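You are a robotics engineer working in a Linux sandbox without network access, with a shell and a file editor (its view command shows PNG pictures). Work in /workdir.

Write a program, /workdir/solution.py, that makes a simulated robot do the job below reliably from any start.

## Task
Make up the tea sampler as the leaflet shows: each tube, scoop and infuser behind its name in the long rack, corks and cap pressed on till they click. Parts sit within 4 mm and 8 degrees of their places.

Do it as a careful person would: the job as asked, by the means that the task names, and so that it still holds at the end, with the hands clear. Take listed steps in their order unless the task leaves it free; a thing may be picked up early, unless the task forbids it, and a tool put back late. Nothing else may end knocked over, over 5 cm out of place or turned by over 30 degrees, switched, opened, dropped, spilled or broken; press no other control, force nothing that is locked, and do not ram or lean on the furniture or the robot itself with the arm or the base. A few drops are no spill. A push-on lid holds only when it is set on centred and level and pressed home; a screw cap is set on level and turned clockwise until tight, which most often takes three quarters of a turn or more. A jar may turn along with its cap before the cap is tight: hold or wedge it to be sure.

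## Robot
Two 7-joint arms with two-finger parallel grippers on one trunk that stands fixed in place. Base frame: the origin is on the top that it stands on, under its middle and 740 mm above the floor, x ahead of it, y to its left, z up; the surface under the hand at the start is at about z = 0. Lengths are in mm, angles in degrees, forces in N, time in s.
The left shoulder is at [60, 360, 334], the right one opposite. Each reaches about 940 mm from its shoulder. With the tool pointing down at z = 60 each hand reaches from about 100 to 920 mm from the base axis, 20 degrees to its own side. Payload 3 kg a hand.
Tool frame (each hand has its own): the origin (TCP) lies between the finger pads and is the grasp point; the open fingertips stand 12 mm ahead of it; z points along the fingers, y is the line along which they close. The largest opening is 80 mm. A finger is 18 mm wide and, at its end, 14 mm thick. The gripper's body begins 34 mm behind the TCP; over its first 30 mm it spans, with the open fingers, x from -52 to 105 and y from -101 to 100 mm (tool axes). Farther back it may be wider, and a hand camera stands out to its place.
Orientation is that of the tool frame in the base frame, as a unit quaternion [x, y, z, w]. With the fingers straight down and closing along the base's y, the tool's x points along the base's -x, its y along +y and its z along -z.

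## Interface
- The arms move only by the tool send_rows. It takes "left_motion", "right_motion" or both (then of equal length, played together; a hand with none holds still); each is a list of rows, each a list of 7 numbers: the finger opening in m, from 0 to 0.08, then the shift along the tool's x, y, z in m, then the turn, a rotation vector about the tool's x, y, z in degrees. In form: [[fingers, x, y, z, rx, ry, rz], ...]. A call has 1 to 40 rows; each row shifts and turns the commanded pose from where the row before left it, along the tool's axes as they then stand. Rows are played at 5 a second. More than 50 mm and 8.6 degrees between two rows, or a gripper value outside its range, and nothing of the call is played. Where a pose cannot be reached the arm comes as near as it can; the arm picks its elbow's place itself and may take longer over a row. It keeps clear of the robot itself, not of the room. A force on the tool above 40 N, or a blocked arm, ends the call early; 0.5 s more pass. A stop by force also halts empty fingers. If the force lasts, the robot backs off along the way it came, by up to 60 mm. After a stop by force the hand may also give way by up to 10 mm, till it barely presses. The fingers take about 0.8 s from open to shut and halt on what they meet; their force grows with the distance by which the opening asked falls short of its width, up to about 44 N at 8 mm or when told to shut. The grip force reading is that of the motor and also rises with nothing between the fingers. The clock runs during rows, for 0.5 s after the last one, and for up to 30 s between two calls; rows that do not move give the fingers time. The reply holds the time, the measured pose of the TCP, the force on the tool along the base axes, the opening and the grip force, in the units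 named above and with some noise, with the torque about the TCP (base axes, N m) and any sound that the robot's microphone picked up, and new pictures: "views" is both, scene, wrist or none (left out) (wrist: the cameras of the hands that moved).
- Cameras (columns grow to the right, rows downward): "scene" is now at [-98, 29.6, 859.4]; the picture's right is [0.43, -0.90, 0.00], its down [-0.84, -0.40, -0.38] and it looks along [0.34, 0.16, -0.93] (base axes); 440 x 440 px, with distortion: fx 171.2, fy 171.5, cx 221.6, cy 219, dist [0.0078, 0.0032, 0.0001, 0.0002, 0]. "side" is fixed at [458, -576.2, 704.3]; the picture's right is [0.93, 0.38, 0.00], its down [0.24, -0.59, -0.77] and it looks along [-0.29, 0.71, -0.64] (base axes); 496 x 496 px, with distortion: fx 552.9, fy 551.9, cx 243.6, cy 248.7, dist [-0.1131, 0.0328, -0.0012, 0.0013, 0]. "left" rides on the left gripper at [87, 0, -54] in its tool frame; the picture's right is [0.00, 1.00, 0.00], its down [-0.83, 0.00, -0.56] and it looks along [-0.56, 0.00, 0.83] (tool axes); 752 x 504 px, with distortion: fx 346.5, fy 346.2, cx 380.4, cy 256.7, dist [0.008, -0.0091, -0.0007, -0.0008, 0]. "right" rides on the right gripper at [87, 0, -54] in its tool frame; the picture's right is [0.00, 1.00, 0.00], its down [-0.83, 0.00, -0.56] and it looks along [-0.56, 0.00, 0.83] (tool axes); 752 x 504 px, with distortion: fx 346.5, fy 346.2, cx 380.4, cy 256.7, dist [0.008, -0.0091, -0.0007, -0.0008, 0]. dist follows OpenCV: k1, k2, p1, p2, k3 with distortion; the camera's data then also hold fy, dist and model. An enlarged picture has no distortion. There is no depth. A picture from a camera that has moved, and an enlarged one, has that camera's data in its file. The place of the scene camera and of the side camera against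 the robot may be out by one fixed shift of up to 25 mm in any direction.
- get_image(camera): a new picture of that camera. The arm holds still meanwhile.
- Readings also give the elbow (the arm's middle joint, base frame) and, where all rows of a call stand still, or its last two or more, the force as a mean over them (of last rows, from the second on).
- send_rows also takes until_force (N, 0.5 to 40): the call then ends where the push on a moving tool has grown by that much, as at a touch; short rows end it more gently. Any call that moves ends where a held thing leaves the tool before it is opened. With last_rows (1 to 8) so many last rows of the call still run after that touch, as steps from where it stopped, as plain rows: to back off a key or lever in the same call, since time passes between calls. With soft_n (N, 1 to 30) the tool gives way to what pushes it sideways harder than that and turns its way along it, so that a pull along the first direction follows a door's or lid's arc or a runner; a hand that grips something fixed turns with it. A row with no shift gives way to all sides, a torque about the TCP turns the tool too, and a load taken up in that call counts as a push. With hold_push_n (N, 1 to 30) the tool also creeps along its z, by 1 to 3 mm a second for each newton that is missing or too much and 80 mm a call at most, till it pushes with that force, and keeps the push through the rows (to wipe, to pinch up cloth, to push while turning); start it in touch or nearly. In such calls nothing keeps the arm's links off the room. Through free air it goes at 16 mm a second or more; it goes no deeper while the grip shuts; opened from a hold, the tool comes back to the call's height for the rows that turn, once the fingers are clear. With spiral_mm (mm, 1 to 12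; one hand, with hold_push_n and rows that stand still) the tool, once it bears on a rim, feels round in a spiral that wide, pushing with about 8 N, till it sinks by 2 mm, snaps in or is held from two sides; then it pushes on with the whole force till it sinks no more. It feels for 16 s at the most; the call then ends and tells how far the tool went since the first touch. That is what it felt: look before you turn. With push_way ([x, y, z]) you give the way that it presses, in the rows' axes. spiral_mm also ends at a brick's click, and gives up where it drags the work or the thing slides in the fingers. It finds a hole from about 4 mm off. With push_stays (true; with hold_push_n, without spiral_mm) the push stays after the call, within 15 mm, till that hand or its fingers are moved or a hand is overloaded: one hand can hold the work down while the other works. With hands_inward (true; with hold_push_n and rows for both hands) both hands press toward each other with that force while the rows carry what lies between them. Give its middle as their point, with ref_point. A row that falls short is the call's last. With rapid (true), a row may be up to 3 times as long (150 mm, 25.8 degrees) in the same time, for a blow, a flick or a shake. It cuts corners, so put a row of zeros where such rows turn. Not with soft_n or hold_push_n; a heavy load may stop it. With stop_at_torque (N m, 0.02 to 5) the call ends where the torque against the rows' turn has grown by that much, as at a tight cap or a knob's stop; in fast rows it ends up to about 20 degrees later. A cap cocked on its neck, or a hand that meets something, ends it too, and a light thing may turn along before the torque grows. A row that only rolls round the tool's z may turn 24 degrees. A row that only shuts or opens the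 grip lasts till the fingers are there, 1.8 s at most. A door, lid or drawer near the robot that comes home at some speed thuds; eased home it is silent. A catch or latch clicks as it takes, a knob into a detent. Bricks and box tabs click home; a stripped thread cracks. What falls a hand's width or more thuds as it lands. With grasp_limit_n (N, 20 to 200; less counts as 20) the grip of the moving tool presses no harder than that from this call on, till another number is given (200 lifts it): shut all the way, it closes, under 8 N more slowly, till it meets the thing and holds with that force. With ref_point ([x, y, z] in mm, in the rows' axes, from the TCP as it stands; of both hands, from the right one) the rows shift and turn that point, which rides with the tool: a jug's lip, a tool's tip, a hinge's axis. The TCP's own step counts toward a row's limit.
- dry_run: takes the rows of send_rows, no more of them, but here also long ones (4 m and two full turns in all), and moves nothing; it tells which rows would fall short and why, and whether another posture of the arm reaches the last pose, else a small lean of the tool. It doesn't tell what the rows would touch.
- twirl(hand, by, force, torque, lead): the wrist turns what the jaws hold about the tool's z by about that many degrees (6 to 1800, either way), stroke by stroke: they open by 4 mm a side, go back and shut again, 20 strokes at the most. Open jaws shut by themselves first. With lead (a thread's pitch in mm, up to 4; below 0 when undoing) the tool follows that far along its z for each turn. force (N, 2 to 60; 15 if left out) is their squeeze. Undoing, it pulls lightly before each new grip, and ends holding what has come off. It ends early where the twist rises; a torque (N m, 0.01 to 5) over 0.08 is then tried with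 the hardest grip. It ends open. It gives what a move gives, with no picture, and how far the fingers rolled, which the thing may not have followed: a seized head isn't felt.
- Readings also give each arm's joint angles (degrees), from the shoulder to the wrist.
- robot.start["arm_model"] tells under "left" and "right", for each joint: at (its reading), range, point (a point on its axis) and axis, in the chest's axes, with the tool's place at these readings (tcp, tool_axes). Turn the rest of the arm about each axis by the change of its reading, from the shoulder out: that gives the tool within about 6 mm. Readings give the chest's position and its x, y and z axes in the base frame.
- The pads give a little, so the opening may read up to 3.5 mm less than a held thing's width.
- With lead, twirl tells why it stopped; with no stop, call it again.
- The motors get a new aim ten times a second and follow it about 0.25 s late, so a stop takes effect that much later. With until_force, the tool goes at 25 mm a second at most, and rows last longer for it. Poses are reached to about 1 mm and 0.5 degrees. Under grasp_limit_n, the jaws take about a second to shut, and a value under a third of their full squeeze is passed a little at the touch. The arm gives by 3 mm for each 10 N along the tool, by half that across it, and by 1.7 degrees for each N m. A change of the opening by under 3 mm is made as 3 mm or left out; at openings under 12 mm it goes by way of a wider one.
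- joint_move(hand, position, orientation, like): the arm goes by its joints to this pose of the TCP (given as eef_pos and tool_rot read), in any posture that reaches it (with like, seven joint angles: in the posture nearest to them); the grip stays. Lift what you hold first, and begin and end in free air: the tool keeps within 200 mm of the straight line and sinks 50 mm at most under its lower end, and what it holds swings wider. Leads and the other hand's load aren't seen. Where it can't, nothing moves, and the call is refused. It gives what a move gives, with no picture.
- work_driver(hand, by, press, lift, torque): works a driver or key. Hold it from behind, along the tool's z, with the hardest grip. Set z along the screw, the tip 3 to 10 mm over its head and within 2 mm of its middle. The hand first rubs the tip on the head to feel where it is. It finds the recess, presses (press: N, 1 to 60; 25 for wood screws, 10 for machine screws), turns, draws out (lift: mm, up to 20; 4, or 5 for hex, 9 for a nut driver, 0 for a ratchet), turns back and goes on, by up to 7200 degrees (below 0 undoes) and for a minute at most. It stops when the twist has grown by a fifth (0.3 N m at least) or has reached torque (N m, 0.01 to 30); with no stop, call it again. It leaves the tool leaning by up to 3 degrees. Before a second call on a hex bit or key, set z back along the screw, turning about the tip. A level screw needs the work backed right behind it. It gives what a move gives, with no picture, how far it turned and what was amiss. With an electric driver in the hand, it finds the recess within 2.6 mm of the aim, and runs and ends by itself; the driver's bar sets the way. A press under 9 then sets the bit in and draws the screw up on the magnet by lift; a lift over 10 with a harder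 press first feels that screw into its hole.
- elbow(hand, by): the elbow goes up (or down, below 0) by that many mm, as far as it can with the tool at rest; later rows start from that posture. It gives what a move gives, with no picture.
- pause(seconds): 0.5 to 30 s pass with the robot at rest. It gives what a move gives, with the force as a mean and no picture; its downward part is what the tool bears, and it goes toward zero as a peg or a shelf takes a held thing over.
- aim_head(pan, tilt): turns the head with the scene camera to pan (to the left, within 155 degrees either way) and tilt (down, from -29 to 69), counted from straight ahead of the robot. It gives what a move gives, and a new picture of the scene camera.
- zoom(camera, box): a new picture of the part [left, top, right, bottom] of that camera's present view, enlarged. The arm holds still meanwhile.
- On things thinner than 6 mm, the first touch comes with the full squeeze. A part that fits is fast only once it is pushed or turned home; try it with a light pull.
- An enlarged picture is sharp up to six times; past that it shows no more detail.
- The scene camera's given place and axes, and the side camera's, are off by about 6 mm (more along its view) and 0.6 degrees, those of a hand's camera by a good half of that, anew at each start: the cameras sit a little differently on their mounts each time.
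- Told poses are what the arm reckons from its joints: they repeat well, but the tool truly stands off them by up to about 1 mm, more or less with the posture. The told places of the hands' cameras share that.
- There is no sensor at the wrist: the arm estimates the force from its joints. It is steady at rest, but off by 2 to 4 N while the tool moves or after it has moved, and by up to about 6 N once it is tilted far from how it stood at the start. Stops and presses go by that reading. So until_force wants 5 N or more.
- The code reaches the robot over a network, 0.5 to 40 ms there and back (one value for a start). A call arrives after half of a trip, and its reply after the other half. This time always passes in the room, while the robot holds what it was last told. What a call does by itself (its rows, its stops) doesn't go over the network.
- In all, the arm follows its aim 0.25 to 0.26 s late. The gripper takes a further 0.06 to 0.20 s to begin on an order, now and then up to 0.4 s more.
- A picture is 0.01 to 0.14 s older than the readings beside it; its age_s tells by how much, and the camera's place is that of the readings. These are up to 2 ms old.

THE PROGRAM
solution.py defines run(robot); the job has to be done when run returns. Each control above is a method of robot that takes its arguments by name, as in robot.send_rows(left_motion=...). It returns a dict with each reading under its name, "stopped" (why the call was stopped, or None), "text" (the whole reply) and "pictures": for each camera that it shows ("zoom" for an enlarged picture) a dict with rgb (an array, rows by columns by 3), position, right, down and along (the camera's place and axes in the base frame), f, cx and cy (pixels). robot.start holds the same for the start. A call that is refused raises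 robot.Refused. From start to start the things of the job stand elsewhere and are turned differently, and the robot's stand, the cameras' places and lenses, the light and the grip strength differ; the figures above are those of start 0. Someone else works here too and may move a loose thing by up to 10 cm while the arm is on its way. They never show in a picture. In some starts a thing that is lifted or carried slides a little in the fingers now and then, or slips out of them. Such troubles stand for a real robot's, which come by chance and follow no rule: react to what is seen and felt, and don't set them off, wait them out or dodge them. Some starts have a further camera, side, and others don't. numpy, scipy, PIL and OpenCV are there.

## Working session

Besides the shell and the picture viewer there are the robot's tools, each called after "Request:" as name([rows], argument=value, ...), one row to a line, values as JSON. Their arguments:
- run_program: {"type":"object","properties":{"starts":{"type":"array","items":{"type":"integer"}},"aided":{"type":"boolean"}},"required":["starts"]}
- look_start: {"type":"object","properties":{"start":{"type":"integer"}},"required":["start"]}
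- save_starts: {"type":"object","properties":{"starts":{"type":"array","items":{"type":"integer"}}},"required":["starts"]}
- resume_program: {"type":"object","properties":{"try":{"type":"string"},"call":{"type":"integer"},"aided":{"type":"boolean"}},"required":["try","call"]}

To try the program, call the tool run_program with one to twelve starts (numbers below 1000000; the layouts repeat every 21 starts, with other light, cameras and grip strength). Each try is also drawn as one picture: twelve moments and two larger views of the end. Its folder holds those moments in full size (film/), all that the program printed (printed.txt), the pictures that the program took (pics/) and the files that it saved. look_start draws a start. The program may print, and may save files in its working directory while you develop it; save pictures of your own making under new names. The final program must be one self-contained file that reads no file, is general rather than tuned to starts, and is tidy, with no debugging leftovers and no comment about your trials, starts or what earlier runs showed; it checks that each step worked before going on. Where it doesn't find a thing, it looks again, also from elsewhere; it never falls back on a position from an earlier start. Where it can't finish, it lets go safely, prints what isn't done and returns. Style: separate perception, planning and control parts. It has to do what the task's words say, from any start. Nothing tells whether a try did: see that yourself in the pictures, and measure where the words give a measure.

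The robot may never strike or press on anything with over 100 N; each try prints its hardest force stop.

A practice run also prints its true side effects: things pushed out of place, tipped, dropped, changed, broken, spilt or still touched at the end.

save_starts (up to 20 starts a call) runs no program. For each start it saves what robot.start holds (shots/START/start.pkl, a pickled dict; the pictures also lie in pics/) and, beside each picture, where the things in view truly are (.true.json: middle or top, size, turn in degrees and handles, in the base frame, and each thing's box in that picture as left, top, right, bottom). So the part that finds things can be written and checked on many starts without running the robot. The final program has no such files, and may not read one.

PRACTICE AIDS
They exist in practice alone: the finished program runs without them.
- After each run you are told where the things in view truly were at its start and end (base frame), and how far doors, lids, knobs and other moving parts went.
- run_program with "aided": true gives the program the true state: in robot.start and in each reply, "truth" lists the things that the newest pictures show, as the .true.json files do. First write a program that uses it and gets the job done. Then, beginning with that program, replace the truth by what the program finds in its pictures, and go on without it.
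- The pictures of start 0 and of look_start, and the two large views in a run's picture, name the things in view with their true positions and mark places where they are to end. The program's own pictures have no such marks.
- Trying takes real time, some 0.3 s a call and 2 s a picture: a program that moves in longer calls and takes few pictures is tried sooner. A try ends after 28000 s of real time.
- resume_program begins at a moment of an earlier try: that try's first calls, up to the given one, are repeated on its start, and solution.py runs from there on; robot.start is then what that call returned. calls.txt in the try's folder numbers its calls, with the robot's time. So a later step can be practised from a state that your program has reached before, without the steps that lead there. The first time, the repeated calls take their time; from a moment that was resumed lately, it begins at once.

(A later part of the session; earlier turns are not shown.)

Request:
run_program(starts=[210,213,214,215,217,219,222,223,225,226,228,229], aided=true)

```text
start 210: the program ran to its end; ended at 1033 s after 679 calls; force stops 0; side effects: none; picture: runs/034_start210/film.png
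truly, at the start (base frame, mm): sampler rack middle [203.0, 181.0, 21.0], turned -93.0 degrees; mint tube middle [233.0, -157.0, 56.0], turned -113.0 degrees; rose tube middle [176.0, 466.0, 56.0], turned -82.0 degrees; chamomile tube middle [302.0, -213.0, 56.0], turned -89.0 degrees; lavender tube middle [184.0, 581.0, 56.0], turned -108.0 degrees; marigold tube middle [234.0, -215.0, 56.0], turned -65.0 degrees; cornflower tube middle [252.0, 577.0, 56.0], turned -84.0 degrees; rosehip tube middle [180.0, 524.0, 56.0], turned -97.0 degrees; cinnamon tube middle [231.0, -99.0, 56.0], turned -104.0 degrees; tea scoop middle [248.0, 519.0, 60.0], turned -94.0 degrees; stick infuser middle [301.0, -156.0, 56.0], turned -88.0 degrees; cork stopper middle [16.0, 224.0, 14.0], turned 165.0 degrees; cork stopper middle [389.0, 484.0, 14.0], turned -12.0 degrees; cork stopper middle [356.0, 62.0, 14.0], turned 12.0 degrees; cork stopper middle [96.0, 231.0, 14.0], turned 128.0 degrees; cork stopper middle [75.0, 62.0, 14.0], turned -3.0 degrees
truly, at the end (base frame, mm): sampler rack middle [203.0, 181.0, 21.0], turned -93.0 degrees; mint tube middle [209.0, 307.0, 62.0], turned -162.0 degrees; rose tube middle [208.0, 270.0, 62.0], turned -159.0 degrees; chamomile tube middle [206.0, 236.0, 62.0], turned -151.0 degrees; lavender tube middle [204.0, 200.0, 62.0], turned 141.0 degrees; marigold tube middle [203.0, 163.0, 62.0], turned -147.0 degrees; cornflower tube middle [200.0, 128.0, 62.0], turned 167.0 degrees; rosehip tube middle [198.0, 92.0, 62.0], turned 110.0 degrees; cinnamon tube middle [197.0, 56.0, 62.0], turned -107.0 degrees; tea scoop middle [211.0, 344.0, 66.0], turned -93.0 degrees; stick infuser middle [195.0, 18.0, 62.0], turned -101.0 degrees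; cork stopper middle [208.0, 270.0, 114.0], turned 170.0 degrees; cork stopper middle [197.0, 56.0, 114.0], turned -90.0 degrees; cork stopper middle [204.0, 200.0, 114.0], turned 100.0 degrees; cork stopper middle [200.0, 128.0, 114.0], turned 167.0 degrees; cork stopper middle [203.0, 163.0, 114.0], turned -75.0 degrees
The tea sampler is made up.

start 213: the program ran to its end; ended at 1093 s after 707 calls; force stops 0; side effects: none; picture: runs/034_start213/film.png
truly, at the start (base frame, mm): sampler rack middle [260.0, 320.0, 21.0], turned -90.0 degrees; mint tube middle [280.0, -13.0, 56.0], turned -115.0 degrees; rose tube middle [164.0, 587.0, 56.0], turned -68.0 degrees; chamomile tube middle [348.0, -72.0, 56.0], turned -91.0 degrees; lavender tube middle [143.0, 701.0, 56.0], turned -94.0 degrees; marigold tube middle [280.0, -71.0, 56.0], turned -67.0 degrees; cornflower tube middle [210.0, 713.0, 56.0], turned -70.0 degrees; rosehip tube middle [154.0, 644.0, 56.0], turned -83.0 degrees; cinnamon tube middle [280.0, 45.0, 56.0], turned -106.0 degrees; tea scoop middle [220.0, 656.0, 60.0], turned -80.0 degrees; stick infuser middle [348.0, -14.0, 56.0], turned -90.0 degrees; cork stopper middle [528.0, 556.0, 14.0], turned 165.0 degrees; cork stopper middle [380.0, 111.0, 14.0], turned 141.0 degrees; cork stopper middle [420.0, 190.0, 14.0], turned 129.0 degrees; cork stopper middle [417.0, 521.0, 14.0], turned 150.0 degrees; cork stopper middle [88.0, 79.0, 14.0], turned 91.0 degrees
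truly, at the end (base frame, mm): sampler rack middle [260.0, 320.0, 21.0], turned -90.0 degrees; mint tube middle [260.0, 446.0, 62.0], turned -172.0 degrees; rose tube middle [260.0, 410.0, 62.0], turned -25.0 degrees; chamomile tube middle [259.0, 374.0, 62.0], turned -150.0 degrees; lavender tube middle [260.0, 338.0, 62.0], turned 65.0 degrees; marigold tube middle [261.0, 303.0, 62.0], turned 53.0 degrees; cornflower tube middle [260.0, 267.0, 62.0], turned -167.0 degrees; rosehip tube middle [259.0, 231.0, 62.0], turned -172.0 degrees; cinnamon tube middle [260.0, 195.0, 62.0], turned -91.0 degrees; tea scoop middle [261.0, 483.0, 66.0], turned -90.0 degrees; stick infuser middle [259.0, 157.0, 62.0], turned -69.0 degrees; cork stopper middle [260.0, 446.0, 114.0], turned 63.0 degrees; cork stopper middle [260.0, 267.0, 114.0], turned 140.0 degrees; cork stopper middle [260.0, 338.0, 114.0], turned -165.0 degrees; cork stopper middle [260.0, 410.0, 114.0], turned 120.0 degrees; cork stopper middle [259.0, 231.0, 114.0], turned 23.0 degrees
The tea sampler is made up.

start 214: the program ran to its end; ended at 1090 s after 728 calls; force stops 0; side effects: none; picture: runs/034_start214/film.png
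truly, at the start (base frame, mm): sampler rack middle [277.0, 242.0, 21.0], turned -86.0 degrees; mint tube middle [267.0, -60.0, 56.0], turned -112.0 degrees; rose tube middle [294.0, 512.0, 56.0], turned -55.0 degrees; chamomile tube middle [338.0, -114.0, 56.0], turned -88.0 degrees; lavender tube middle [248.0, 618.0, 56.0], turned -81.0 degrees; marigold tube middle [270.0, -118.0, 56.0], turned -64.0 degrees; cornflower tube middle [311.0, 645.0, 56.0], turned -57.0 degrees; rosehip tube middle [271.0, 565.0, 56.0], turned -70.0 degrees; cinnamon tube middle [264.0, -2.0, 56.0], turned -103.0 degrees; tea scoop middle [334.0, 592.0, 60.0], turned -67.0 degrees; stick infuser middle [335.0, -56.0, 56.0], turned -87.0 degrees; cork stopper middle [169.0, 93.0, 14.0], turned 120.0 degrees; cork stopper middle [404.0, 278.0, 14.0], turned -22.0 degrees; cork stopper middle [88.0, 223.0, 14.0], turned 176.0 degrees; cork stopper middle [402.0, 17.0, 14.0], turned -39.0 degrees; cork stopper middle [374.0, 159.0, 14.0], turned 149.0 degrees
truly, at the end (base frame, mm): sampler rack middle [277.0, 242.0, 21.0], turned -86.0 degrees; mint tube middle [266.0, 368.0, 62.0], turned -167.0 degrees; rose tube middle [269.0, 331.0, 62.0], turned -95.0 degrees; chamomile tube middle [272.0, 295.0, 62.0], turned -23.0 degrees; lavender tube middle [275.0, 260.0, 62.0], turned -151.0 degrees; marigold tube middle [278.0, 224.0, 62.0], turned 15.0 degrees; cornflower tube middle [281.0, 189.0, 62.0], turned -142.0 degrees; rosehip tube middle [283.0, 153.0, 62.0], turned -170.0 degrees; cinnamon tube middle [287.0, 117.0, 62.0], turned -98.0 degrees; tea scoop middle [265.0, 404.0, 66.0], turned -86.0 degrees; stick infuser middle [289.0, 79.0, 62.0], turned -71.0 degrees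; cork stopper middle [275.0, 260.0, 114.0], turned 110.0 degrees; cork stopper middle [266.0, 368.0, 114.0], turned -2.0 degrees; cork stopper middle [269.0, 331.0, 114.0], turned 163.0 degrees; cork stopper middle [278.0, 224.0, 114.0], turned -4.0 degrees; cork stopper middle [272.0, 295.0, 114.0], turned 110.0 degrees
Trying again at 627 s: the cork is not where it was
The tea sampler is made up.

start 215: the program ran to its end; ended at 933 s after 647 calls; force stops 0; side effects: none; picture: runs/034_start215/film.png
truly, at the start (base frame, mm): sampler rack middle [247.0, 76.0, 21.0], turned -87.0 degrees; mint tube middle [337.0, -226.0, 56.0], turned -111.0 degrees; rose tube middle [267.0, 363.0, 56.0], turned -89.0 degrees; chamomile tube middle [409.0, -279.0, 56.0], turned -87.0 degrees; lavender tube middle [289.0, 477.0, 56.0], turned -115.0 degrees; marigold tube middle [341.0, -284.0, 56.0], turned -63.0 degrees; cornflower tube middle [356.0, 464.0, 56.0], turned -91.0 degrees; rosehip tube middle [278.0, 420.0, 56.0], turned -104.0 degrees; cinnamon tube middle [333.0, -168.0, 56.0], turned -102.0 degrees; tea scoop middle [345.0, 407.0, 60.0], turned -101.0 degrees; stick infuser middle [405.0, -221.0, 56.0], turned -86.0 degrees; cork stopper middle [422.0, 312.0, 14.0], turned -169.0 degrees; cork stopper middle [353.0, 160.0, 14.0], turned -166.0 degrees; cork stopper middle [348.0, 52.0, 14.0], turned 9.0 degrees; cork stopper middle [91.0, 73.0, 14.0], turned -40.0 degrees; cork stopper middle [425.0, 186.0, 14.0], turned 115.0 degrees
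truly, at the end (base frame, mm): sampler rack middle [247.0, 76.0, 21.0], turned -87.0 degrees; mint tube middle [240.0, 202.0, 62.0], turned -166.0 degrees; rose tube middle [242.0, 167.0, 62.0], turned -76.0 degrees; chamomile tube middle [244.0, 130.0, 62.0], turned 6.0 degrees; lavender tube middle [246.0, 95.0, 62.0], turned 158.0 degrees; marigold tube middle [248.0, 59.0, 62.0], turned 9.0 degrees; cornflower tube middle [250.0, 23.0, 62.0], turned 155.0 degrees; rosehip tube middle [251.0, -13.0, 62.0], turned -101.0 degrees; cinnamon tube middle [253.0, -50.0, 62.0], turned -102.0 degrees; tea scoop middle [239.0, 239.0, 66.0], turned -87.0 degrees; stick infuser middle [257.0, -86.0, 62.0], turned -57.0 degrees; cork stopper middle [240.0, 202.0, 114.0], turned -152.0 degrees; cork stopper middle [246.0, 95.0, 114.0], turned -150.0 degrees; cork stopper middle [250.0, 23.0, 114.0], turned -19.0 degrees; cork stopper middle [248.0, 59.0, 114.0], turned -111.0 degrees; cork stopper middle [244.0, 130.0, 114.0], turned 135.0 degrees
The tea sampler is made up.

start 217: the program ran to its end; ended at 1118 s after 777 calls; force stops 0; side effects: none; picture: runs/034_start217/film.png
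truly, at the start (base frame, mm): sampler rack middle [228.0, -20.0, 21.0], turned -83.0 degrees; mint tube middle [263.0, -346.0, 56.0], turned -124.0 degrees; rose tube middle [246.0, 235.0, 56.0], turned -90.0 degrees; chamomile tube middle [322.0, -413.0, 56.0], turned -100.0 degrees; lavender tube middle [271.0, 349.0, 56.0], turned -116.0 degrees; marigold tube middle [254.0, -403.0, 56.0], turned -76.0 degrees; cornflower tube middle [337.0, 334.0, 56.0], turned -92.0 degrees; rosehip tube middle [258.0, 292.0, 56.0], turned -105.0 degrees; cinnamon tube middle [272.0, -288.0, 56.0], turned -115.0 degrees; tea scoop middle [325.0, 278.0, 60.0], turned -102.0 degrees; stick infuser middle [330.0, -356.0, 56.0], turned -99.0 degrees; cork stopper middle [331.0, -35.0, 14.0], turned 81.0 degrees; cork stopper middle [455.0, -86.0, 14.0], turned 157.0 degrees; cork stopper middle [352.0, 147.0, 14.0], turned 90.0 degrees; cork stopper middle [419.0, -261.0, 14.0], turned 91.0 degrees; cork stopper middle [85.0, -125.0, 14.0], turned -17.0 degrees
truly, at the end (base frame, mm): sampler rack middle [228.0, -20.0, 21.0], turned -83.0 degrees; mint tube middle [212.0, 106.0, 62.0], turned 124.0 degrees; rose tube middle [217.0, 70.0, 62.0], turned -113.0 degrees; chamomile tube middle [221.0, 34.0, 62.0], turned 133.0 degrees; lavender tube middle [226.0, -3.0, 62.0], turned -49.0 degrees; marigold tube middle [231.0, -37.0, 62.0], turned -173.0 degrees; cornflower tube middle [235.0, -74.0, 62.0], turned -123.0 degrees; rosehip tube middle [240.0, -110.0, 62.0], turned 22.0 degrees; cinnamon tube middle [245.0, -145.0, 62.0], turned -153.0 degrees; tea scoop middle [207.0, 142.0, 66.0], turned -84.0 degrees; stick infuser middle [248.0, -181.0, 62.0], turned -121.0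 degrees; cork stopper middle [226.0, -3.0, 114.0], turned 67.0 degrees; cork stopper middle [235.0, -74.0, 114.0], turned 127.0 degrees; cork stopper middle [212.0, 106.0, 114.0], turned 98.0 degrees; cork stopper middle [245.0, -145.0, 114.0], turned 60.0 degrees; cork stopper middle [231.0, -37.0, 114.0], turned -25.0 degrees
The tea sampler is made up.

start 219: the program ran to its end; ended at 2056 s after 973 calls; force stops 0; side effects: none; picture: runs/034_start219/film.png
truly, at the start (base frame, mm): sampler rack middle [269.0, 232.0, 21.0], turned -88.0 degrees; mint tube middle [264.0, -98.0, 56.0], turned -111.0 degrees; rose tube middle [153.0, 516.0, 56.0], turned -77.0 degrees; chamomile tube middle [336.0, -150.0, 56.0], turned -87.0 degrees; lavender tube middle [150.0, 632.0, 56.0], turned -103.0 degrees; marigold tube middle [268.0, -155.0, 56.0], turned -63.0 degrees; cornflower tube middle [218.0, 634.0, 56.0], turned -79.0 degrees; rosehip tube middle [152.0, 574.0, 56.0], turned -92.0 degrees; cinnamon tube middle [260.0, -40.0, 56.0], turned -102.0 degrees; tea scoop middle [220.0, 576.0, 60.0], turned -89.0 degrees; stick infuser middle [332.0, -93.0, 56.0], turned -86.0 degrees; cork stopper middle [422.0, 240.0, 14.0], turned 86.0 degrees; cork stopper middle [416.0, 436.0, 14.0], turned -143.0 degrees; cork stopper middle [149.0, 228.0, 14.0], turned -90.0 degrees; cork stopper middle [147.0, 164.0, 14.0], turned -31.0 degrees; cork stopper middle [45.0, 78.0, 14.0], turned 134.0 degrees
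truly, at the end (base frame, mm): sampler rack middle [269.0, 232.0, 21.0], turned -88.0 degrees; mint tube middle [264.0, 357.0, 62.0], turned -169.0 degrees; rose tube middle [266.0, 321.0, 62.0], turned -152.0 degrees; chamomile tube middle [267.0, 286.0, 62.0], turned -19.0 degrees; lavender tube middle [268.0, 250.0, 62.0], turned 152.0 degrees; marigold tube middle [270.0, 214.0, 62.0], turned -134.0 degrees; cornflower tube middle [271.0, 178.0, 62.0], turned 178.0 degrees; rosehip tube middle [274.0, 142.0, 62.0], turned 119.0 degrees; cinnamon tube middle [275.0, 106.0, 62.0], turned -85.0 degrees; tea scoop middle [220.0, 576.0, 60.0], turned -89.0 degrees; stick infuser middle [332.0, -93.0, 56.0], turned -86.0 degrees; cork stopper middle [267.0, 286.0, 114.0], turned 119.0 degrees; cork stopper middle [264.0, 357.0, 114.0], turned -36.0 degrees; cork stopper middle [266.0, 321.0, 114.0], turned -84.0 degrees; cork stopper middle [268.0, 250.0, 114.0], turned -44.0 degrees; cork stopper middle [271.0, 178.0, 114.0], turned 35.0 degrees
Trying again at 524 s: stopped in row 5 (right hand): the held thing left the tool; the commanded pose is now the measured one
Trying again at 977 s: no cork found that can be brought to its place
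Trying again at 1160 s: no cork found that can be brought to its place
Trying again at 1372 s: no cork found that can be brought to its place
Trying again at 1590 s: no cork found that can be brought to its place
Trying again at 1801 s: no cork found that can be brought to its place
Stopped: no cork found that can be brought to its place
Not done: cork to the cinnamon hole; scoop to the scoop hole; infuser to the infuser hole; cap to the infuser hole

start 222: the program ran to its end; ended at 959 s after 658 calls; force stops 0; side effects: none; picture: runs/034_start222/film.png
truly, at the start (base frame, mm): sampler rack middle [267.0, 104.0, 21.0], turned -89.0 degrees; mint tube middle [287.0, -219.0, 56.0], turned -102.0 degrees; rose tube middle [300.0, 423.0, 56.0], turned -105.0 degrees; chamomile tube middle [366.0, -260.0, 56.0], turned -78.0 degrees; lavender tube middle [352.0, 527.0, 56.0], turned -131.0 degrees; marigold tube middle [300.0, -276.0, 56.0], turned -54.0 degrees; cornflower tube middle [413.0, 496.0, 56.0], turned -107.0 degrees; rosehip tube middle [326.0, 475.0, 56.0], turned -120.0 degrees; cinnamon tube middle [274.0, -162.0, 56.0], turned -93.0 degrees; tea scoop middle [387.0, 444.0, 60.0], turned -117.0 degrees; stick infuser middle [353.0, -204.0, 56.0], turned -77.0 degrees; cork stopper middle [168.0, 398.0, 14.0], turned -70.0 degrees; cork stopper middle [358.0, 141.0, 14.0], turned -2.0 degrees; cork stopper middle [114.0, 23.0, 14.0], turned -39.0 degrees; cork stopper middle [88.0, 84.0, 14.0], turned 109.0 degrees; cork stopper middle [403.0, -46.0, 14.0], turned -100.0 degrees
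truly, at the end (base frame, mm): sampler rack middle [267.0, 104.0, 21.0], turned -89.0 degrees; mint tube middle [263.0, 229.0, 62.0], turned -161.0 degrees; rose tube middle [265.0, 194.0, 62.0], turned -73.0 degrees; chamomile tube middle [266.0, 157.0, 62.0], turned 14.0 degrees; lavender tube middle [266.0, 122.0, 62.0], turned 110.0 degrees; marigold tube middle [268.0, 86.0, 62.0], turned 8.0 degrees; cornflower tube middle [268.0, 50.0, 62.0], turned -129.0 degrees; rosehip tube middle [269.0, 14.0, 62.0], turned 166.0 degrees; cinnamon tube middle [270.0, -22.0, 62.0], turned -92.0 degrees; tea scoop middle [263.0, 266.0, 66.0], turned -88.0 degrees; stick infuser middle [270.0, -60.0, 62.0], turned -45.0 degrees; cork stopper middle [270.0, -22.0, 114.0], turned -132.0 degrees; cork stopper middle [266.0, 157.0, 115.0], turned -40.0 degrees; cork stopper middle [268.0, 86.0, 114.0], turned -47.0 degrees; cork stopper middle [266.0, 122.0, 114.0], turned 34.0 degrees; cork stopper middle [268.0, 50.0, 114.0], turned -84.0 degrees
The tea sampler is made up.

start 223: the program ran to its end; ended at 1127 s after 800 calls; force stops 0; side effects: none; picture: runs/034_start223/film.png
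truly, at the start (base frame, mm): sampler rack middle [276.0, 119.0, 21.0], turned -81.0 degrees; mint tube middle [295.0, -209.0, 56.0], turned -103.0 degrees; rose tube middle [306.0, 404.0, 56.0], turned -62.0 degrees; chamomile tube middle [374.0, -251.0, 56.0], turned -79.0 degrees; lavender tube middle [274.0, 516.0, 56.0], turned -88.0 degrees; marigold tube middle [308.0, -266.0, 56.0], turned -55.0 degrees; cornflower tube middle [340.0, 534.0, 56.0], turned -64.0 degrees; rosehip tube middle [290.0, 460.0, 56.0], turned -77.0 degrees; cinnamon tube middle [283.0, -152.0, 56.0], turned -94.0 degrees; tea scoop middle [356.0, 478.0, 60.0], turned -74.0 degrees; stick infuser middle [362.0, -194.0, 56.0], turned -78.0 degrees; cork stopper middle [121.0, 41.0, 14.0], turned -143.0 degrees; cork stopper middle [454.0, 54.0, 14.0], turned -105.0 degrees; cork stopper middle [454.0, 309.0, 14.0], turned -45.0 degrees; cork stopper middle [97.0, 225.0, 14.0], turned -69.0 degrees; cork stopper middle [46.0, -130.0, 14.0], turned -130.0 degrees
truly, at the end (base frame, mm): sampler rack middle [276.0, 120.0, 21.0], turned -81.0 degrees; mint tube middle [257.0, 245.0, 62.0], turned -169.0 degrees; rose tube middle [262.0, 208.0, 62.0], turned -53.0 degrees; chamomile tube middle [268.0, 173.0, 62.0], turned 36.0 degrees; lavender tube middle [273.0, 138.0, 62.0], turned 173.0 degrees; marigold tube middle [278.0, 101.0, 62.0], turned 14.0 degrees; cornflower tube middle [285.0, 66.0, 62.0], turned -145.0 degrees; rosehip tube middle [291.0, 30.0, 62.0], turned -164.0 degrees; cinnamon tube middle [296.0, -5.0, 62.0], turned -45.0 degrees; tea scoop middle [250.0, 280.0, 66.0], turned -81.0 degrees; stick infuser middle [301.0, -41.0, 62.0], turned -36.0 degrees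; cork stopper middle [296.0, -5.0, 114.0], turned 73.0 degrees; cork stopper middle [273.0, 138.0, 114.0], turned 100.0 degrees; cork stopper middle [278.0, 101.0, 114.0], turned -61.0 degrees; cork stopper middle [257.0, 245.0, 114.0], turned 40.0 degrees; cork stopper middle [262.0, 208.0, 114.0], turned -76.0 degrees
Trying again at 241 s: no way there
Trying again at 769 s: the fingers missed the cork
Trying again at 832 s: no way there
The tea sampler is made up.

start 225: the program ran to its end; ended at 1034 s after 698 calls; force stops 0; side effects: none; picture: runs/034_start225/film.png
truly, at the start (base frame, mm): sampler rack middle [288.0, 229.0, 21.0], turned -94.0 degrees; mint tube middle [304.0, -90.0, 56.0], turned -139.0 degrees; rose tube middle [341.0, 490.0, 56.0], turned -71.0 degrees; chamomile tube middle [343.0, -170.0, 56.0], turned -115.0 degrees; lavender tube middle [328.0, 605.0, 56.0], turned -97.0 degrees; marigold tube middle [281.0, -143.0, 56.0], turned -91.0 degrees; cornflower tube middle [395.0, 613.0, 56.0], turned -73.0 degrees; rosehip tube middle [334.0, 548.0, 56.0], turned -86.0 degrees; cinnamon tube middle [328.0, -37.0, 56.0], turned -130.0 degrees; tea scoop middle [402.0, 555.0, 60.0], turned -83.0 degrees; stick infuser middle [367.0, -117.0, 56.0], turned -114.0 degrees; cork stopper middle [431.0, 224.0, 14.0], turned 121.0 degrees; cork stopper middle [119.0, 185.0, 14.0], turned 107.0 degrees; cork stopper middle [386.0, 93.0, 14.0], turned 27.0 degrees; cork stopper middle [402.0, 292.0, 14.0], turned -91.0 degrees; cork stopper middle [150.0, 101.0, 14.0], turned 127.0 degrees
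truly, at the end (base frame, mm): sampler rack middle [288.0, 229.0, 21.0], turned -94.0 degrees; mint tube middle [296.0, 354.0, 62.0], turned -83.0 degrees; rose tube middle [294.0, 319.0, 62.0], turned -105.0 degrees; chamomile tube middle [292.0, 283.0, 62.0], turned -29.0 degrees; lavender tube middle [290.0, 247.0, 62.0], turned -161.0 degrees; marigold tube middle [286.0, 211.0, 62.0], turned -20.0 degrees; cornflower tube middle [284.0, 175.0, 62.0], turned -167.0 degrees; rosehip tube middle [282.0, 139.0, 62.0], turned -69.0 degrees; cinnamon tube middle [280.0, 104.0, 62.0], turned -113.0 degrees; tea scoop middle [299.0, 391.0, 66.0], turned -93.0 degrees; stick infuser middle [276.0, 66.0, 62.0], turned -73.0 degrees; cork stopper middle [290.0, 247.0, 114.0], turned 139.0 degrees; cork stopper middle [296.0, 354.0, 114.0], turned 82.0 degrees; cork stopper middle [286.0, 211.0, 114.0], turned 88.0 degrees; cork stopper middle [284.0, 175.0, 113.0], turned 44.0 degrees; cork stopper middle [292.0, 283.0, 114.0], turned -61.0 degrees
Trying again at 722 s: the cork is not where it was
The tea sampler is made up.

start 226: the program ran to its end; ended at 1051 s after 688 calls; force stops 0; side effects: none; picture: runs/034_start226/film.png
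truly, at the start (base frame, mm): sampler rack middle [260.0, 220.0, 21.0], turned -90.0 degrees; mint tube middle [275.0, -94.0, 56.0], turned -116.0 degrees; rose tube middle [178.0, 481.0, 56.0], turned -92.0 degrees; chamomile tube middle [342.0, -153.0, 56.0], turned -92.0 degrees; lavender tube middle [206.0, 594.0, 56.0], turned -118.0 degrees; marigold tube middle [274.0, -152.0, 56.0], turned -68.0 degrees; cornflower tube middle [272.0, 577.0, 56.0], turned -94.0 degrees; rosehip tube middle [192.0, 537.0, 56.0], turned -107.0 degrees; cinnamon tube middle [276.0, -36.0, 56.0], turned -107.0 degrees; tea scoop middle [258.0, 521.0, 60.0], turned -104.0 degrees; stick infuser middle [343.0, -96.0, 56.0], turned -91.0 degrees; cork stopper middle [453.0, 381.0, 14.0], turned -91.0 degrees; cork stopper middle [396.0, 114.0, 14.0], turned 134.0 degrees; cork stopper middle [391.0, 313.0, 14.0], turned 83.0 degrees; cork stopper middle [358.0, 567.0, 14.0], turned 11.0 degrees; cork stopper middle [123.0, 168.0, 14.0], turned -176.0 degrees
truly, at the end (base frame, mm): sampler rack middle [260.0, 220.0, 21.0], turned -90.0 degrees; mint tube middle [260.0, 346.0, 62.0], turned 138.0 degrees; rose tube middle [259.0, 310.0, 62.0], turned -154.0 degrees; chamomile tube middle [260.0, 275.0, 62.0], turned 9.0 degrees; lavender tube middle [260.0, 239.0, 62.0], turned 147.0 degrees; marigold tube middle [259.0, 203.0, 62.0], turned -142.0 degrees; cornflower tube middle [260.0, 167.0, 62.0], turned 162.0 degrees; rosehip tube middle [260.0, 131.0, 62.0], turned 115.0 degrees; cinnamon tube middle [260.0, 94.0, 62.0], turned -92.0 degrees; tea scoop middle [260.0, 383.0, 66.0], turned -90.0 degrees; stick infuser middle [260.0, 56.0, 62.0], turned -75.0 degrees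; cork stopper middle [259.0, 310.0, 114.0], turned -24.0 degrees; cork stopper middle [260.0, 167.0, 114.0], turned 148.0 degrees; cork stopper middle [260.0, 275.0, 114.0], turned 113.0 degrees; cork stopper middle [260.0, 346.0, 114.0], turned 86.0 degrees; cork stopper middle [260.0, 239.0, 114.0], turned 160.0 degrees
The tea sampler is made up.

start 228: the program ran to its end; ended at 873 s after 623 calls; force stops 0; side effects: none; picture: runs/034_start228/film.png
truly, at the start (base frame, mm): sampler rack middle [306.0, 211.0, 21.0], turned -102.0 degrees; mint tube middle [266.0, -95.0, 56.0], turned -115.0 degrees; rose tube middle [182.0, 526.0, 56.0], turned -94.0 degrees; chamomile tube middle [334.0, -153.0, 56.0], turned -91.0 degrees; lavender tube middle [213.0, 637.0, 56.0], turned -120.0 degrees; marigold tube middle [266.0, -153.0, 56.0], turned -67.0 degrees; cornflower tube middle [279.0, 619.0, 56.0], turned -96.0 degrees; rosehip tube middle [198.0, 582.0, 56.0], turned -109.0 degrees; cinnamon tube middle [266.0, -37.0, 56.0], turned -106.0 degrees; tea scoop middle [263.0, 563.0, 60.0], turned -106.0 degrees; stick infuser middle [334.0, -95.0, 56.0], turned -90.0 degrees; cork stopper middle [461.0, 299.0, 14.0], turned 177.0 degrees; cork stopper middle [460.0, 184.0, 14.0], turned -139.0 degrees; cork stopper middle [167.0, 236.0, 14.0], turned 70.0 degrees; cork stopper middle [441.0, 380.0, 14.0], turned 99.0 degrees; cork stopper middle [183.0, 57.0, 14.0], turned 116.0 degrees
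truly, at the end (base frame, mm): sampler rack middle [306.0, 212.0, 21.0], turned -102.0 degrees; mint tube middle [331.0, 335.0, 62.0], turned -52.0 degrees; rose tube middle [323.0, 299.0, 62.0], turned -85.0 degrees; chamomile tube middle [317.0, 265.0, 62.0], turned -12.0 degrees; lavender tube middle [309.0, 229.0, 62.0], turned 93.0 degrees; marigold tube middle [303.0, 195.0, 62.0], turned -153.0 degrees; cornflower tube middle [295.0, 158.0, 62.0], turned -152.0 degrees; rosehip tube middle [288.0, 123.0, 62.0], turned -120.0 degrees; cinnamon tube middle [281.0, 88.0, 62.0], turned -73.0 degrees; tea scoop middle [339.0, 371.0, 66.0], turned -101.0 degrees; stick infuser middle [273.0, 51.0, 62.0], turned -58.0 degrees; cork stopper middle [323.0, 299.0, 114.0], turned -145.0 degrees; cork stopper middle [317.0, 265.0, 114.0], turned -105.0 degrees; cork stopper middle [309.0, 229.0, 114.0], turned 41.0 degrees; cork stopper middle [331.0, 335.0, 114.0], turned 109.0 degrees; cork stopper middle [295.0, 158.0, 114.0], turned 144.0 degrees
The tea sampler is made up.

start 229: the program ran to its end; ended at 984 s after 694 calls; force stops 0; side effects: none; picture: runs/034_start229/film.png
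truly, at the start (base frame, mm): sampler rack middle [261.0, -32.0, 21.0], turned 82.0 degrees; mint tube middle [298.0, -390.0, 56.0], turned -96.0 degrees; rose tube middle [298.0, 250.0, 56.0], turned -91.0 degrees; chamomile tube middle [381.0, -422.0, 56.0], turned -72.0 degrees; lavender tube middle [325.0, 363.0, 56.0], turned -117.0 degrees; marigold tube middle [317.0, -445.0, 56.0], turned -48.0 degrees; cornflower tube middle [391.0, 347.0, 56.0], turned -93.0 degrees; rosehip tube middle [312.0, 306.0, 56.0], turned -106.0 degrees; cinnamon tube middle [279.0, -336.0, 56.0], turned -87.0 degrees; tea scoop middle [378.0, 291.0, 60.0], turned -103.0 degrees; stick infuser middle [362.0, -368.0, 56.0], turned -71.0 degrees; cork stopper middle [207.0, 356.0, 14.0], turned -25.0 degrees; cork stopper middle [45.0, 80.0, 14.0], turned 113.0 degrees; cork stopper middle [209.0, 263.0, 14.0], turned -9.0 degrees; cork stopper middle [396.0, 13.0, 14.0], turned 101.0 degrees; cork stopper middle [448.0, -222.0, 14.0], turned -24.0 degrees
truly, at the end (base frame, mm): sampler rack middle [261.0, -32.0, 21.0], turned 82.0 degrees; mint tube middle [243.0, -157.0, 62.0], turned -89.0 degrees; rose tube middle [249.0, -121.0, 62.0], turned 20.0 degrees; chamomile tube middle [254.0, -85.0, 62.0], turned 4.0 degrees; lavender tube middle [258.0, -50.0, 62.0], turned -96.0 degrees; marigold tube middle [263.0, -15.0, 62.0], turned 65.0 degrees; cornflower tube middle [268.0, 22.0, 62.0], turned 163.0 degrees; rosehip tube middle [272.0, 57.0, 62.0], turned -124.0 degrees; cinnamon tube middle [278.0, 93.0, 62.0], turned -80.0 degrees; tea scoop middle [238.0, -194.0, 66.0], turned 83.0 degrees; stick infuser middle [282.0, 129.0, 62.0], turned -44.0 degrees; cork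 stopper middle [278.0, 93.0, 114.0], turned 61.0 degrees; cork stopper middle [263.0, -15.0, 114.0], turned 120.0 degrees; cork stopper middle [272.0, 57.0, 114.0], turned 73.0 degrees; cork stopper middle [258.0, -50.0, 114.0], turned 77.0 degrees; cork stopper middle [243.0, -157.0, 114.0], turned -54.0 degrees
Trying again at 494 s: the cork is not where it was
The tea sampler is made up.
```

```bash
cd /workdir; pkill -f synth.py; cat /tmp/synth3.txt | tail -20; ls runs/034_start219 | head; grep -n "again\|stopper\|Stopped\|Not done" runs/034_start219/notes.txt | tail -40 | cut -c1-220; wc -l dev/src/*
```

```text
1050: 0 84 miR15(0.38) roL40(0.23) chR(0.22) maL15(0.21) roL30(0.43) kL-35(0.23) scL-55(0.15) caL60(0.20)
1051: 1 35 maR(0.27) kR15(0.33) kL15(0.43) kR15(0.38) inL(0.27) caL(0.18)
1052: 2 54 roR30(0.50) laL15(0.39) maL(0.22) coL(0.47) roL(0.47) kL30(0.21) kL-40(0.20) scL15(0.18)
1053: 3 70 roL30(0.29) laL30(0.21) coL15(0.21) roL15(0.44) kL15(0.26) kL-35(0.19) kL-40(0.20) kR(0.41) kR-5(0.50) scL-15(0.21)
1054: 4 74 roL35(0.17) laL30(0.27) coL15(0.31) kL30(0.37) kL15(0.20) kL15(0.25) kL(0.30) scL30(0.20)
1055: 5 49 kR15(0.34) kL15(0.32)
1056: 6 43 miL(0.47) kR15(0.26) kR-55(0.20)
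1057: 7 36 miL(0.31) roR(0.45) kR(0.22) kL30(0.33) kL15(0.47) caL60(0.20)
1058: 8 43 miL(0.23) chL(0.48) coR(0.30) roR(0.22) ciL(0.48) kR(0.45) kL-55(0.20) scL15(0.25) inL(0.21)
1059: 9 59 roL40(0.22) laL15(0.32) maR(0.32) coL(0.31) roL30(0.43) kL15(0.18) kR15(0.28) scL30(0.17)
1060: 10 50 miR(0.37) kL-35(0.33) kL-35(0.47) kL15(0.40) kR-50(0.20) kL15(0.34)
1061: 11 159 kR35(8, 3)(0.15)! roL35(0.31) chR(0.38) laL35(0.18) coL30(0.46) roL15(0.34) kL30(0.33) cork NONE kR(0.46) scL-30(0.20) caL(0.33)
1062: 12 88 laL(0.45) kR20(0.49) scL-55(0.20)
1063: 13 74 miR(0.48) kL15(0.42) kR(0.34) scL-40(0.20)
1064: 14 42 roR(0.34) laL30(0.29) kR30(0.46)
1065: 15 60 roL15(0.31) laL(0.22) maL(0.44) scL20(0.47) caR75(0.20)
1066: 16 65 miR(0.46) roL45(0.22) laL15(0.18) coL(0.17) kL15(0.18) kL15(0.21) kL-45(0.18) kL15(0.39) kR15(0.35) scL30(0.17)
1067: 17 43 kL15(0.45) scL15(0.18) caR15(0.31)
1068: 18 36 roL15(0.33) laL(0.20) maR(0.47) coL(0.39) roL(0.48) kL(0.24) kL(0.18) kR-15(0.29) kL-60(0.08) scL(0.34) caR50(0.20)
1069: 19 40 caL(0.23)
calls.txt
film
film.png
log.pkl
notes.txt
pics
printed.txt
solution.py
798:928 stopper cork [ 229. -416.] 0 0.3 0.22
799:928 stopper cork [277. 445.] 0 0.3 0.0
800:928 stopper cork [  64. -446.] 0 0.29 0.0
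801:928 stopper cork [ 265. -581.] 0 0.29 0.0
802:928 stopper cork [ 430. -494.] 0 0.29 0.0
803:928 stopper cork [ 229. -323.] 0 0.29 0.27
804:928 stopper cork [  64. -275.] 0 0.28 0.0
805:928 stopper cork [ 70. 442.] 90 0.28 0.46
806:928 stopper cork [ 436. -260.] 90 0.28 0.39
807:928 again 18 [([191.0, -1.0, 13.0], 0)]
816:948 stopper cap [190.  -2.] 0 0.65 0.91
817:948 stopper cork [ 229. -260.] 90 0.42 0.4
818:948 stopper cork [ 232. -488.] 90 0.41 0.48
819:948 stopper cork [ 67. 271.] 0 0.34 0.0
820:948 stopper cork [328. 397.] 180 0.33 0.59
821:948 stopper cork [340. 502.] 0 0.32 0.0
822:948 stopper cork [ 232. -617.] 0 0.32 0.0
823:948 stopper cork [ 334. -533.] 0 0.31 0.0
824:948 stopper cork [ 235. -704.] 0 0.31 0.0
825:948 stopper cork [ 433. -254.] 90 0.3 0.47
826:948 stopper cork [  67. -275.] 0 0.29 0.0
827:948 stopper cork [ 229. -341.] 90 0.29 0.26
828:948 stopper cork [  64. -449.] 0 0.29 0.0
829:948 stopper cork [ 229. -308.] 0 0.29 0.26
830:948 stopper cork [ 229. -416.] 0 0.29 0.21
831:948 stopper cork [ 67. 445.] 0 0.29 0.0
832:948 again 18 [([191.0, -1.0, 13.0], 0)]
841:971 stopper cap [190.  -2.] 0 0.63 0.84
842:971 stopper cork [ 229. -260.] 90 0.42 0.4
843:971 stopper cork [ 229. -485.] 90 0.4 0.49
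844:971 stopper cork [328. 397.] 180 0.32 0.63
845:971 stopper cork [ 67. 271.] 0 0.32 0.0
846:971 stopper cork [ 235. -704.] 0 0.31 0.0
847:971 stopper cork [  61. -272.] 0 0.31 0.0
848:971 stopper cork [ 235. -608.] 0 0.31 0.0
849:971 stopper cork [340. 505.] 0 0.3 0.0
850:971 stopper cork [ 334. -533.] 0 0.29 0.0
851:971 stopper cork [ 229. -341.] 90 0.29 0.22
852:971 stopper cork [ 229. -308.] 0 0.28 0.22
853:971 again 18 [([191.0, -1.0, 13.0], 0)]
   130 dev/src/00_head.py
   195 dev/src/10_view.py
   156 dev/src/15_shapes.py
   223 dev/src/20_find.py
   305 dev/src/25_scene.py
   141 dev/src/30_arm.py
   134 dev/src/35_route.py
    18 dev/src/40_reach.py
   413 dev/src/45_plan.py
    94 dev/src/50_rig.py
   416 dev/src/60_skills.py
   184 dev/src/70_job.py
  2409 total
```

```bash
cd /workdir; cat dev/src/70_job.py
```

```text
# ======================================================================== the job

STEPS = ([(tea, tea) for tea in TEAS] + [("cork", tea) for tea in TEAS]
         + [("scoop", "scoop"), ("infuser", "infuser"), ("cap", "infuser")])  # which part goes to which hole
SURVEY = {"left": (600, 350, 100), "right": (-400, -180, 40)}  # where across the table each hand looks
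SURVEY_ANGLES = ((6, 0), (28, 75), (28, -75), (25, 0))  # slant and yaw of the camera, survey after survey
RACK_ANGLES = (((30, 90), (10, 0), (30, -90)), ((25, 45), (25, -45), (20, 135)), ((35, 0), (15, -90), (15, 90)))


class Job:
    def __init__(self, robot):
        self.rig, self.scene = Rig(robot), Scene()
        self.worker = Worker(self.rig, self.scene)

    def joints(self):
        return {hand: self.rig.joints(hand) for hand in HANDS}

    def planner(self, part):
        return Planner(self.scene, part, self.joints())

    # ------------------------------------------------------------ finding things

    def survey(self, slant, yaw):
        """Each hand's views of the table."""
        views = {hand: [] for hand in HANDS}
        for hand, places in SURVEY.items():
            for y in places:
                views[hand] += self.worker.look_at(hand, np.array([285.0, y, 0]), 500, slant, yaw)
        return views

    def calibrate_hand(self, hand, wide, pose):
        """Finds how this hand's camera sits. Gives the rack's pose and the close views of it."""
        close = []
        for angles in RACK_ANGLES:
            for slant, yaw in angles:
                close += self.worker.look_at(hand, at_height(pose, RACK_TOP), 280, slant, yaw)
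            fit = calibrate(close + wide[1:], pose)
            note("calibrated", fit.values[:9].round(2).tolist(), round(fit.support, 2))
            if fit.support > 0.6:
                self.rig.mount[hand] = fit.values[:6]
                for view in wide:
                    view.set_mount(self.rig.mount[hand])
                return fit.values[6:9], close
        raise Setback(f"the {hand} camera gives no clear view of the rack")

    def find_everything(self):
        """Looks over the table, and again from elsewhere, till the rack and all parts are found."""
        scene, wide = self.scene, {hand: [] for hand in HANDS}
        for angles in SURVEY_ANGLES:
            wide = {hand: wide[hand] + more for hand, more in self.survey(*angles).items()}
            views = wide["left"] + wide["right"]
            if scene.rack is None:
                pose, close = find_rack(views), []
                if pose is None:
                    continue
                for hand in reversed(HANDS):
                    pose, own = self.calibrate_hand(hand, wide[hand], pose)
                    close += own
                scene.rack = right_way_round(close, pose)
            scene.ground = Ground(views)
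            scene.leaflets = find_leaflets(scene.ground)
            read_stands(views, scene)
            read_stoppers(views, scene)
            note("parts", len(scene.parts))
            if not scene.missing():
                return
        if set(scene.missing()) - {"cork", "cap"}:  # a stopper may still come to light when the stands are empty
            raise Setback("not found: " + ", ".join(["the rack"] if scene.rack is None else scene.missing()))

    def find_stoppers_again(self):
        """Looks over the table anew, as stoppers may have dropped or been moved."""
        views = []
        for angles in SURVEY_ANGLES:
            views += sum(self.survey(*angles).values(), [])
            read_stoppers(views, self.scene)
            note("again", len(self.scene.parts), [(p.middle.round().tolist(), p.place.tilt) for p in self.scene.parts if p.kind.plug and not p.place.hole])
            if not {"cork", "cap"} & set(self.scene.missing()):
                return

    # ------------------------------------------------------------ the steps

    def make_room(self):
        """Brings those stoppers into the open that the filled rack would hem in."""
        for stopper in [part for part in self.scene.parts if part.kind.plug]:
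            carry = early_carry(self.scene, stopper, self.joints())
            if carry:
                note("EARLY", stopper.name, stopper.place.foot.round(), carry.hold.key, carry.pick.turn, round(carry.mark, 2), round(carry.pick.sight, 2))
                self.worker.carry(stopper, carry)

    def filled(self, name, hole):
        part = self.scene.at(hole, stopper=bool(KINDS[name].plug))
        return part if part and part.name == name else None

    def straighten(self, part):
        """Sets a part upright in its stand, or turns the scoop in the rack till it faces the side with the names."""
        for _ in range(7):
            lean, hole = self.worker.sight_lean(part), part.place.hole
            spin = wrap(part.place.yaw - self.scene.seat(hole).yaw) if hole else 0.0
            part.flaw = "sits askew" if abs(spin) > 2 or norm(lean) > (4.0 if hole else 2.5) else None
            steering = part.flaw and self.planner(part).steering(part.place, np.array([*lean, spin]))
            if not steering:
                return
            note("STEER", steering.swing.round(1), steering.hold.key, steering.stance.turn, round(steering.mark, 2))
            self.worker.steer(part, steering)

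    def choose(self, name, hole):
        """A part of this name and its next carry towards the hole. A stand that hems it in is first drawn back."""
        for part in candidates(self.scene, name, hole):
            if part.flaw and not part.kind.plug and not part.place.hole:
                self.straighten(part)
            drag = part.kind.plug and clearing_drag(self.scene, part, self.joints())
            if drag:
                note("DRAG", drag[0].name, drag[1].hold.key, drag[1].pick.turn, round(drag[1].mark, 2))
                self.worker.drag(*drag)
            carry = self.planner(part).plan(self.scene.seat(hole, name if part.kind.plug else None))
            if carry:
                return part, carry
        raise Setback(f"no {name} found that can be brought to its place")

    def make_fast(self, stopper):
        """Sets a stopper straight that has not clicked, with the jaws now this way and now that."""
        for turn in (45, -45, 0, 60, -60):
            regrip = stopper.flaw and self.planner(stopper).regrip(stopper.place.yaw + turn)
            if regrip:
                note("RESEAT", regrip[0].key, regrip[1].turn, round(regrip[1].mark, 2))
                self.worker.reseat(stopper, *regrip)
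            if stopper.flaw != "sits askew":
                return

    def deliver(self, name, hole):
        """Brings a part of this name to the hole, by way of a stopover where that is needed."""
        for _ in range(5):
            part = self.filled(name, hole)
            if part and part.kind.plug:
                return self.make_fast(part)
            if part and name == "scoop":
                return self.straighten(part)
            if part and not part.flaw:
                return
            part, carry = self.choose(name, hole)
            note("CARRY", part.name, part.place.foot.round(), "to", carry.target.hole, carry.hold.key, carry.pick.turn, carry.put.turn, round(carry.mark, 2), round(carry.pick.sight, 2), round(carry.put.sight, 2))
            self.worker.carry(part, carry)
        if not self.filled(name, hole):
            raise Rethink(f"the {name} got no further than a stopover")

    def persist(self, action, *arguments):
        """Carries out an action. After a setback it clears the hands, looks again and tries anew, a few times."""
        patience, in_doubt = 6.0, False
        while True:
            try:
                self.worker.clear_hands()
                if in_doubt and self.scene.ground:
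                    self.find_stoppers_again()
                in_doubt = False
                return action(*arguments)
            except Setback as setback:
                note("SETBACK", arguments, setback)
                in_doubt |= not isinstance(setback, Rethink)
                patience -= 0.4 if isinstance(setback, Rethink) else 1.0
                if patience <= 0:
                    raise
                print(f"Trying again at {self.rig.reading['time_s']:.0f} s: {setback}")

    def run(self):
        try:
            self.worker.raise_hands()
            self.persist(self.find_everything)
            self.persist(self.make_room)
            for step in STEPS:
                self.persist(self.deliver, *step)
        except Setback as setback:
            print("Stopped:", setback)
        self.worker.withdraw()
        self.report()

    def report(self):
        left = [f"{name} to the {hole} hole" for name, hole in STEPS if not self.filled(name, hole)]
        left += [f"the {part.name} at the {part.place.hole} hole {part.flaw}"
                 for part in self.scene.parts if part.flaw and part.place.hole]
        print("Not done: " + "; ".join(left) if left else "The tea sampler is made up.")


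def run(robot):
    Job(robot).run()
```

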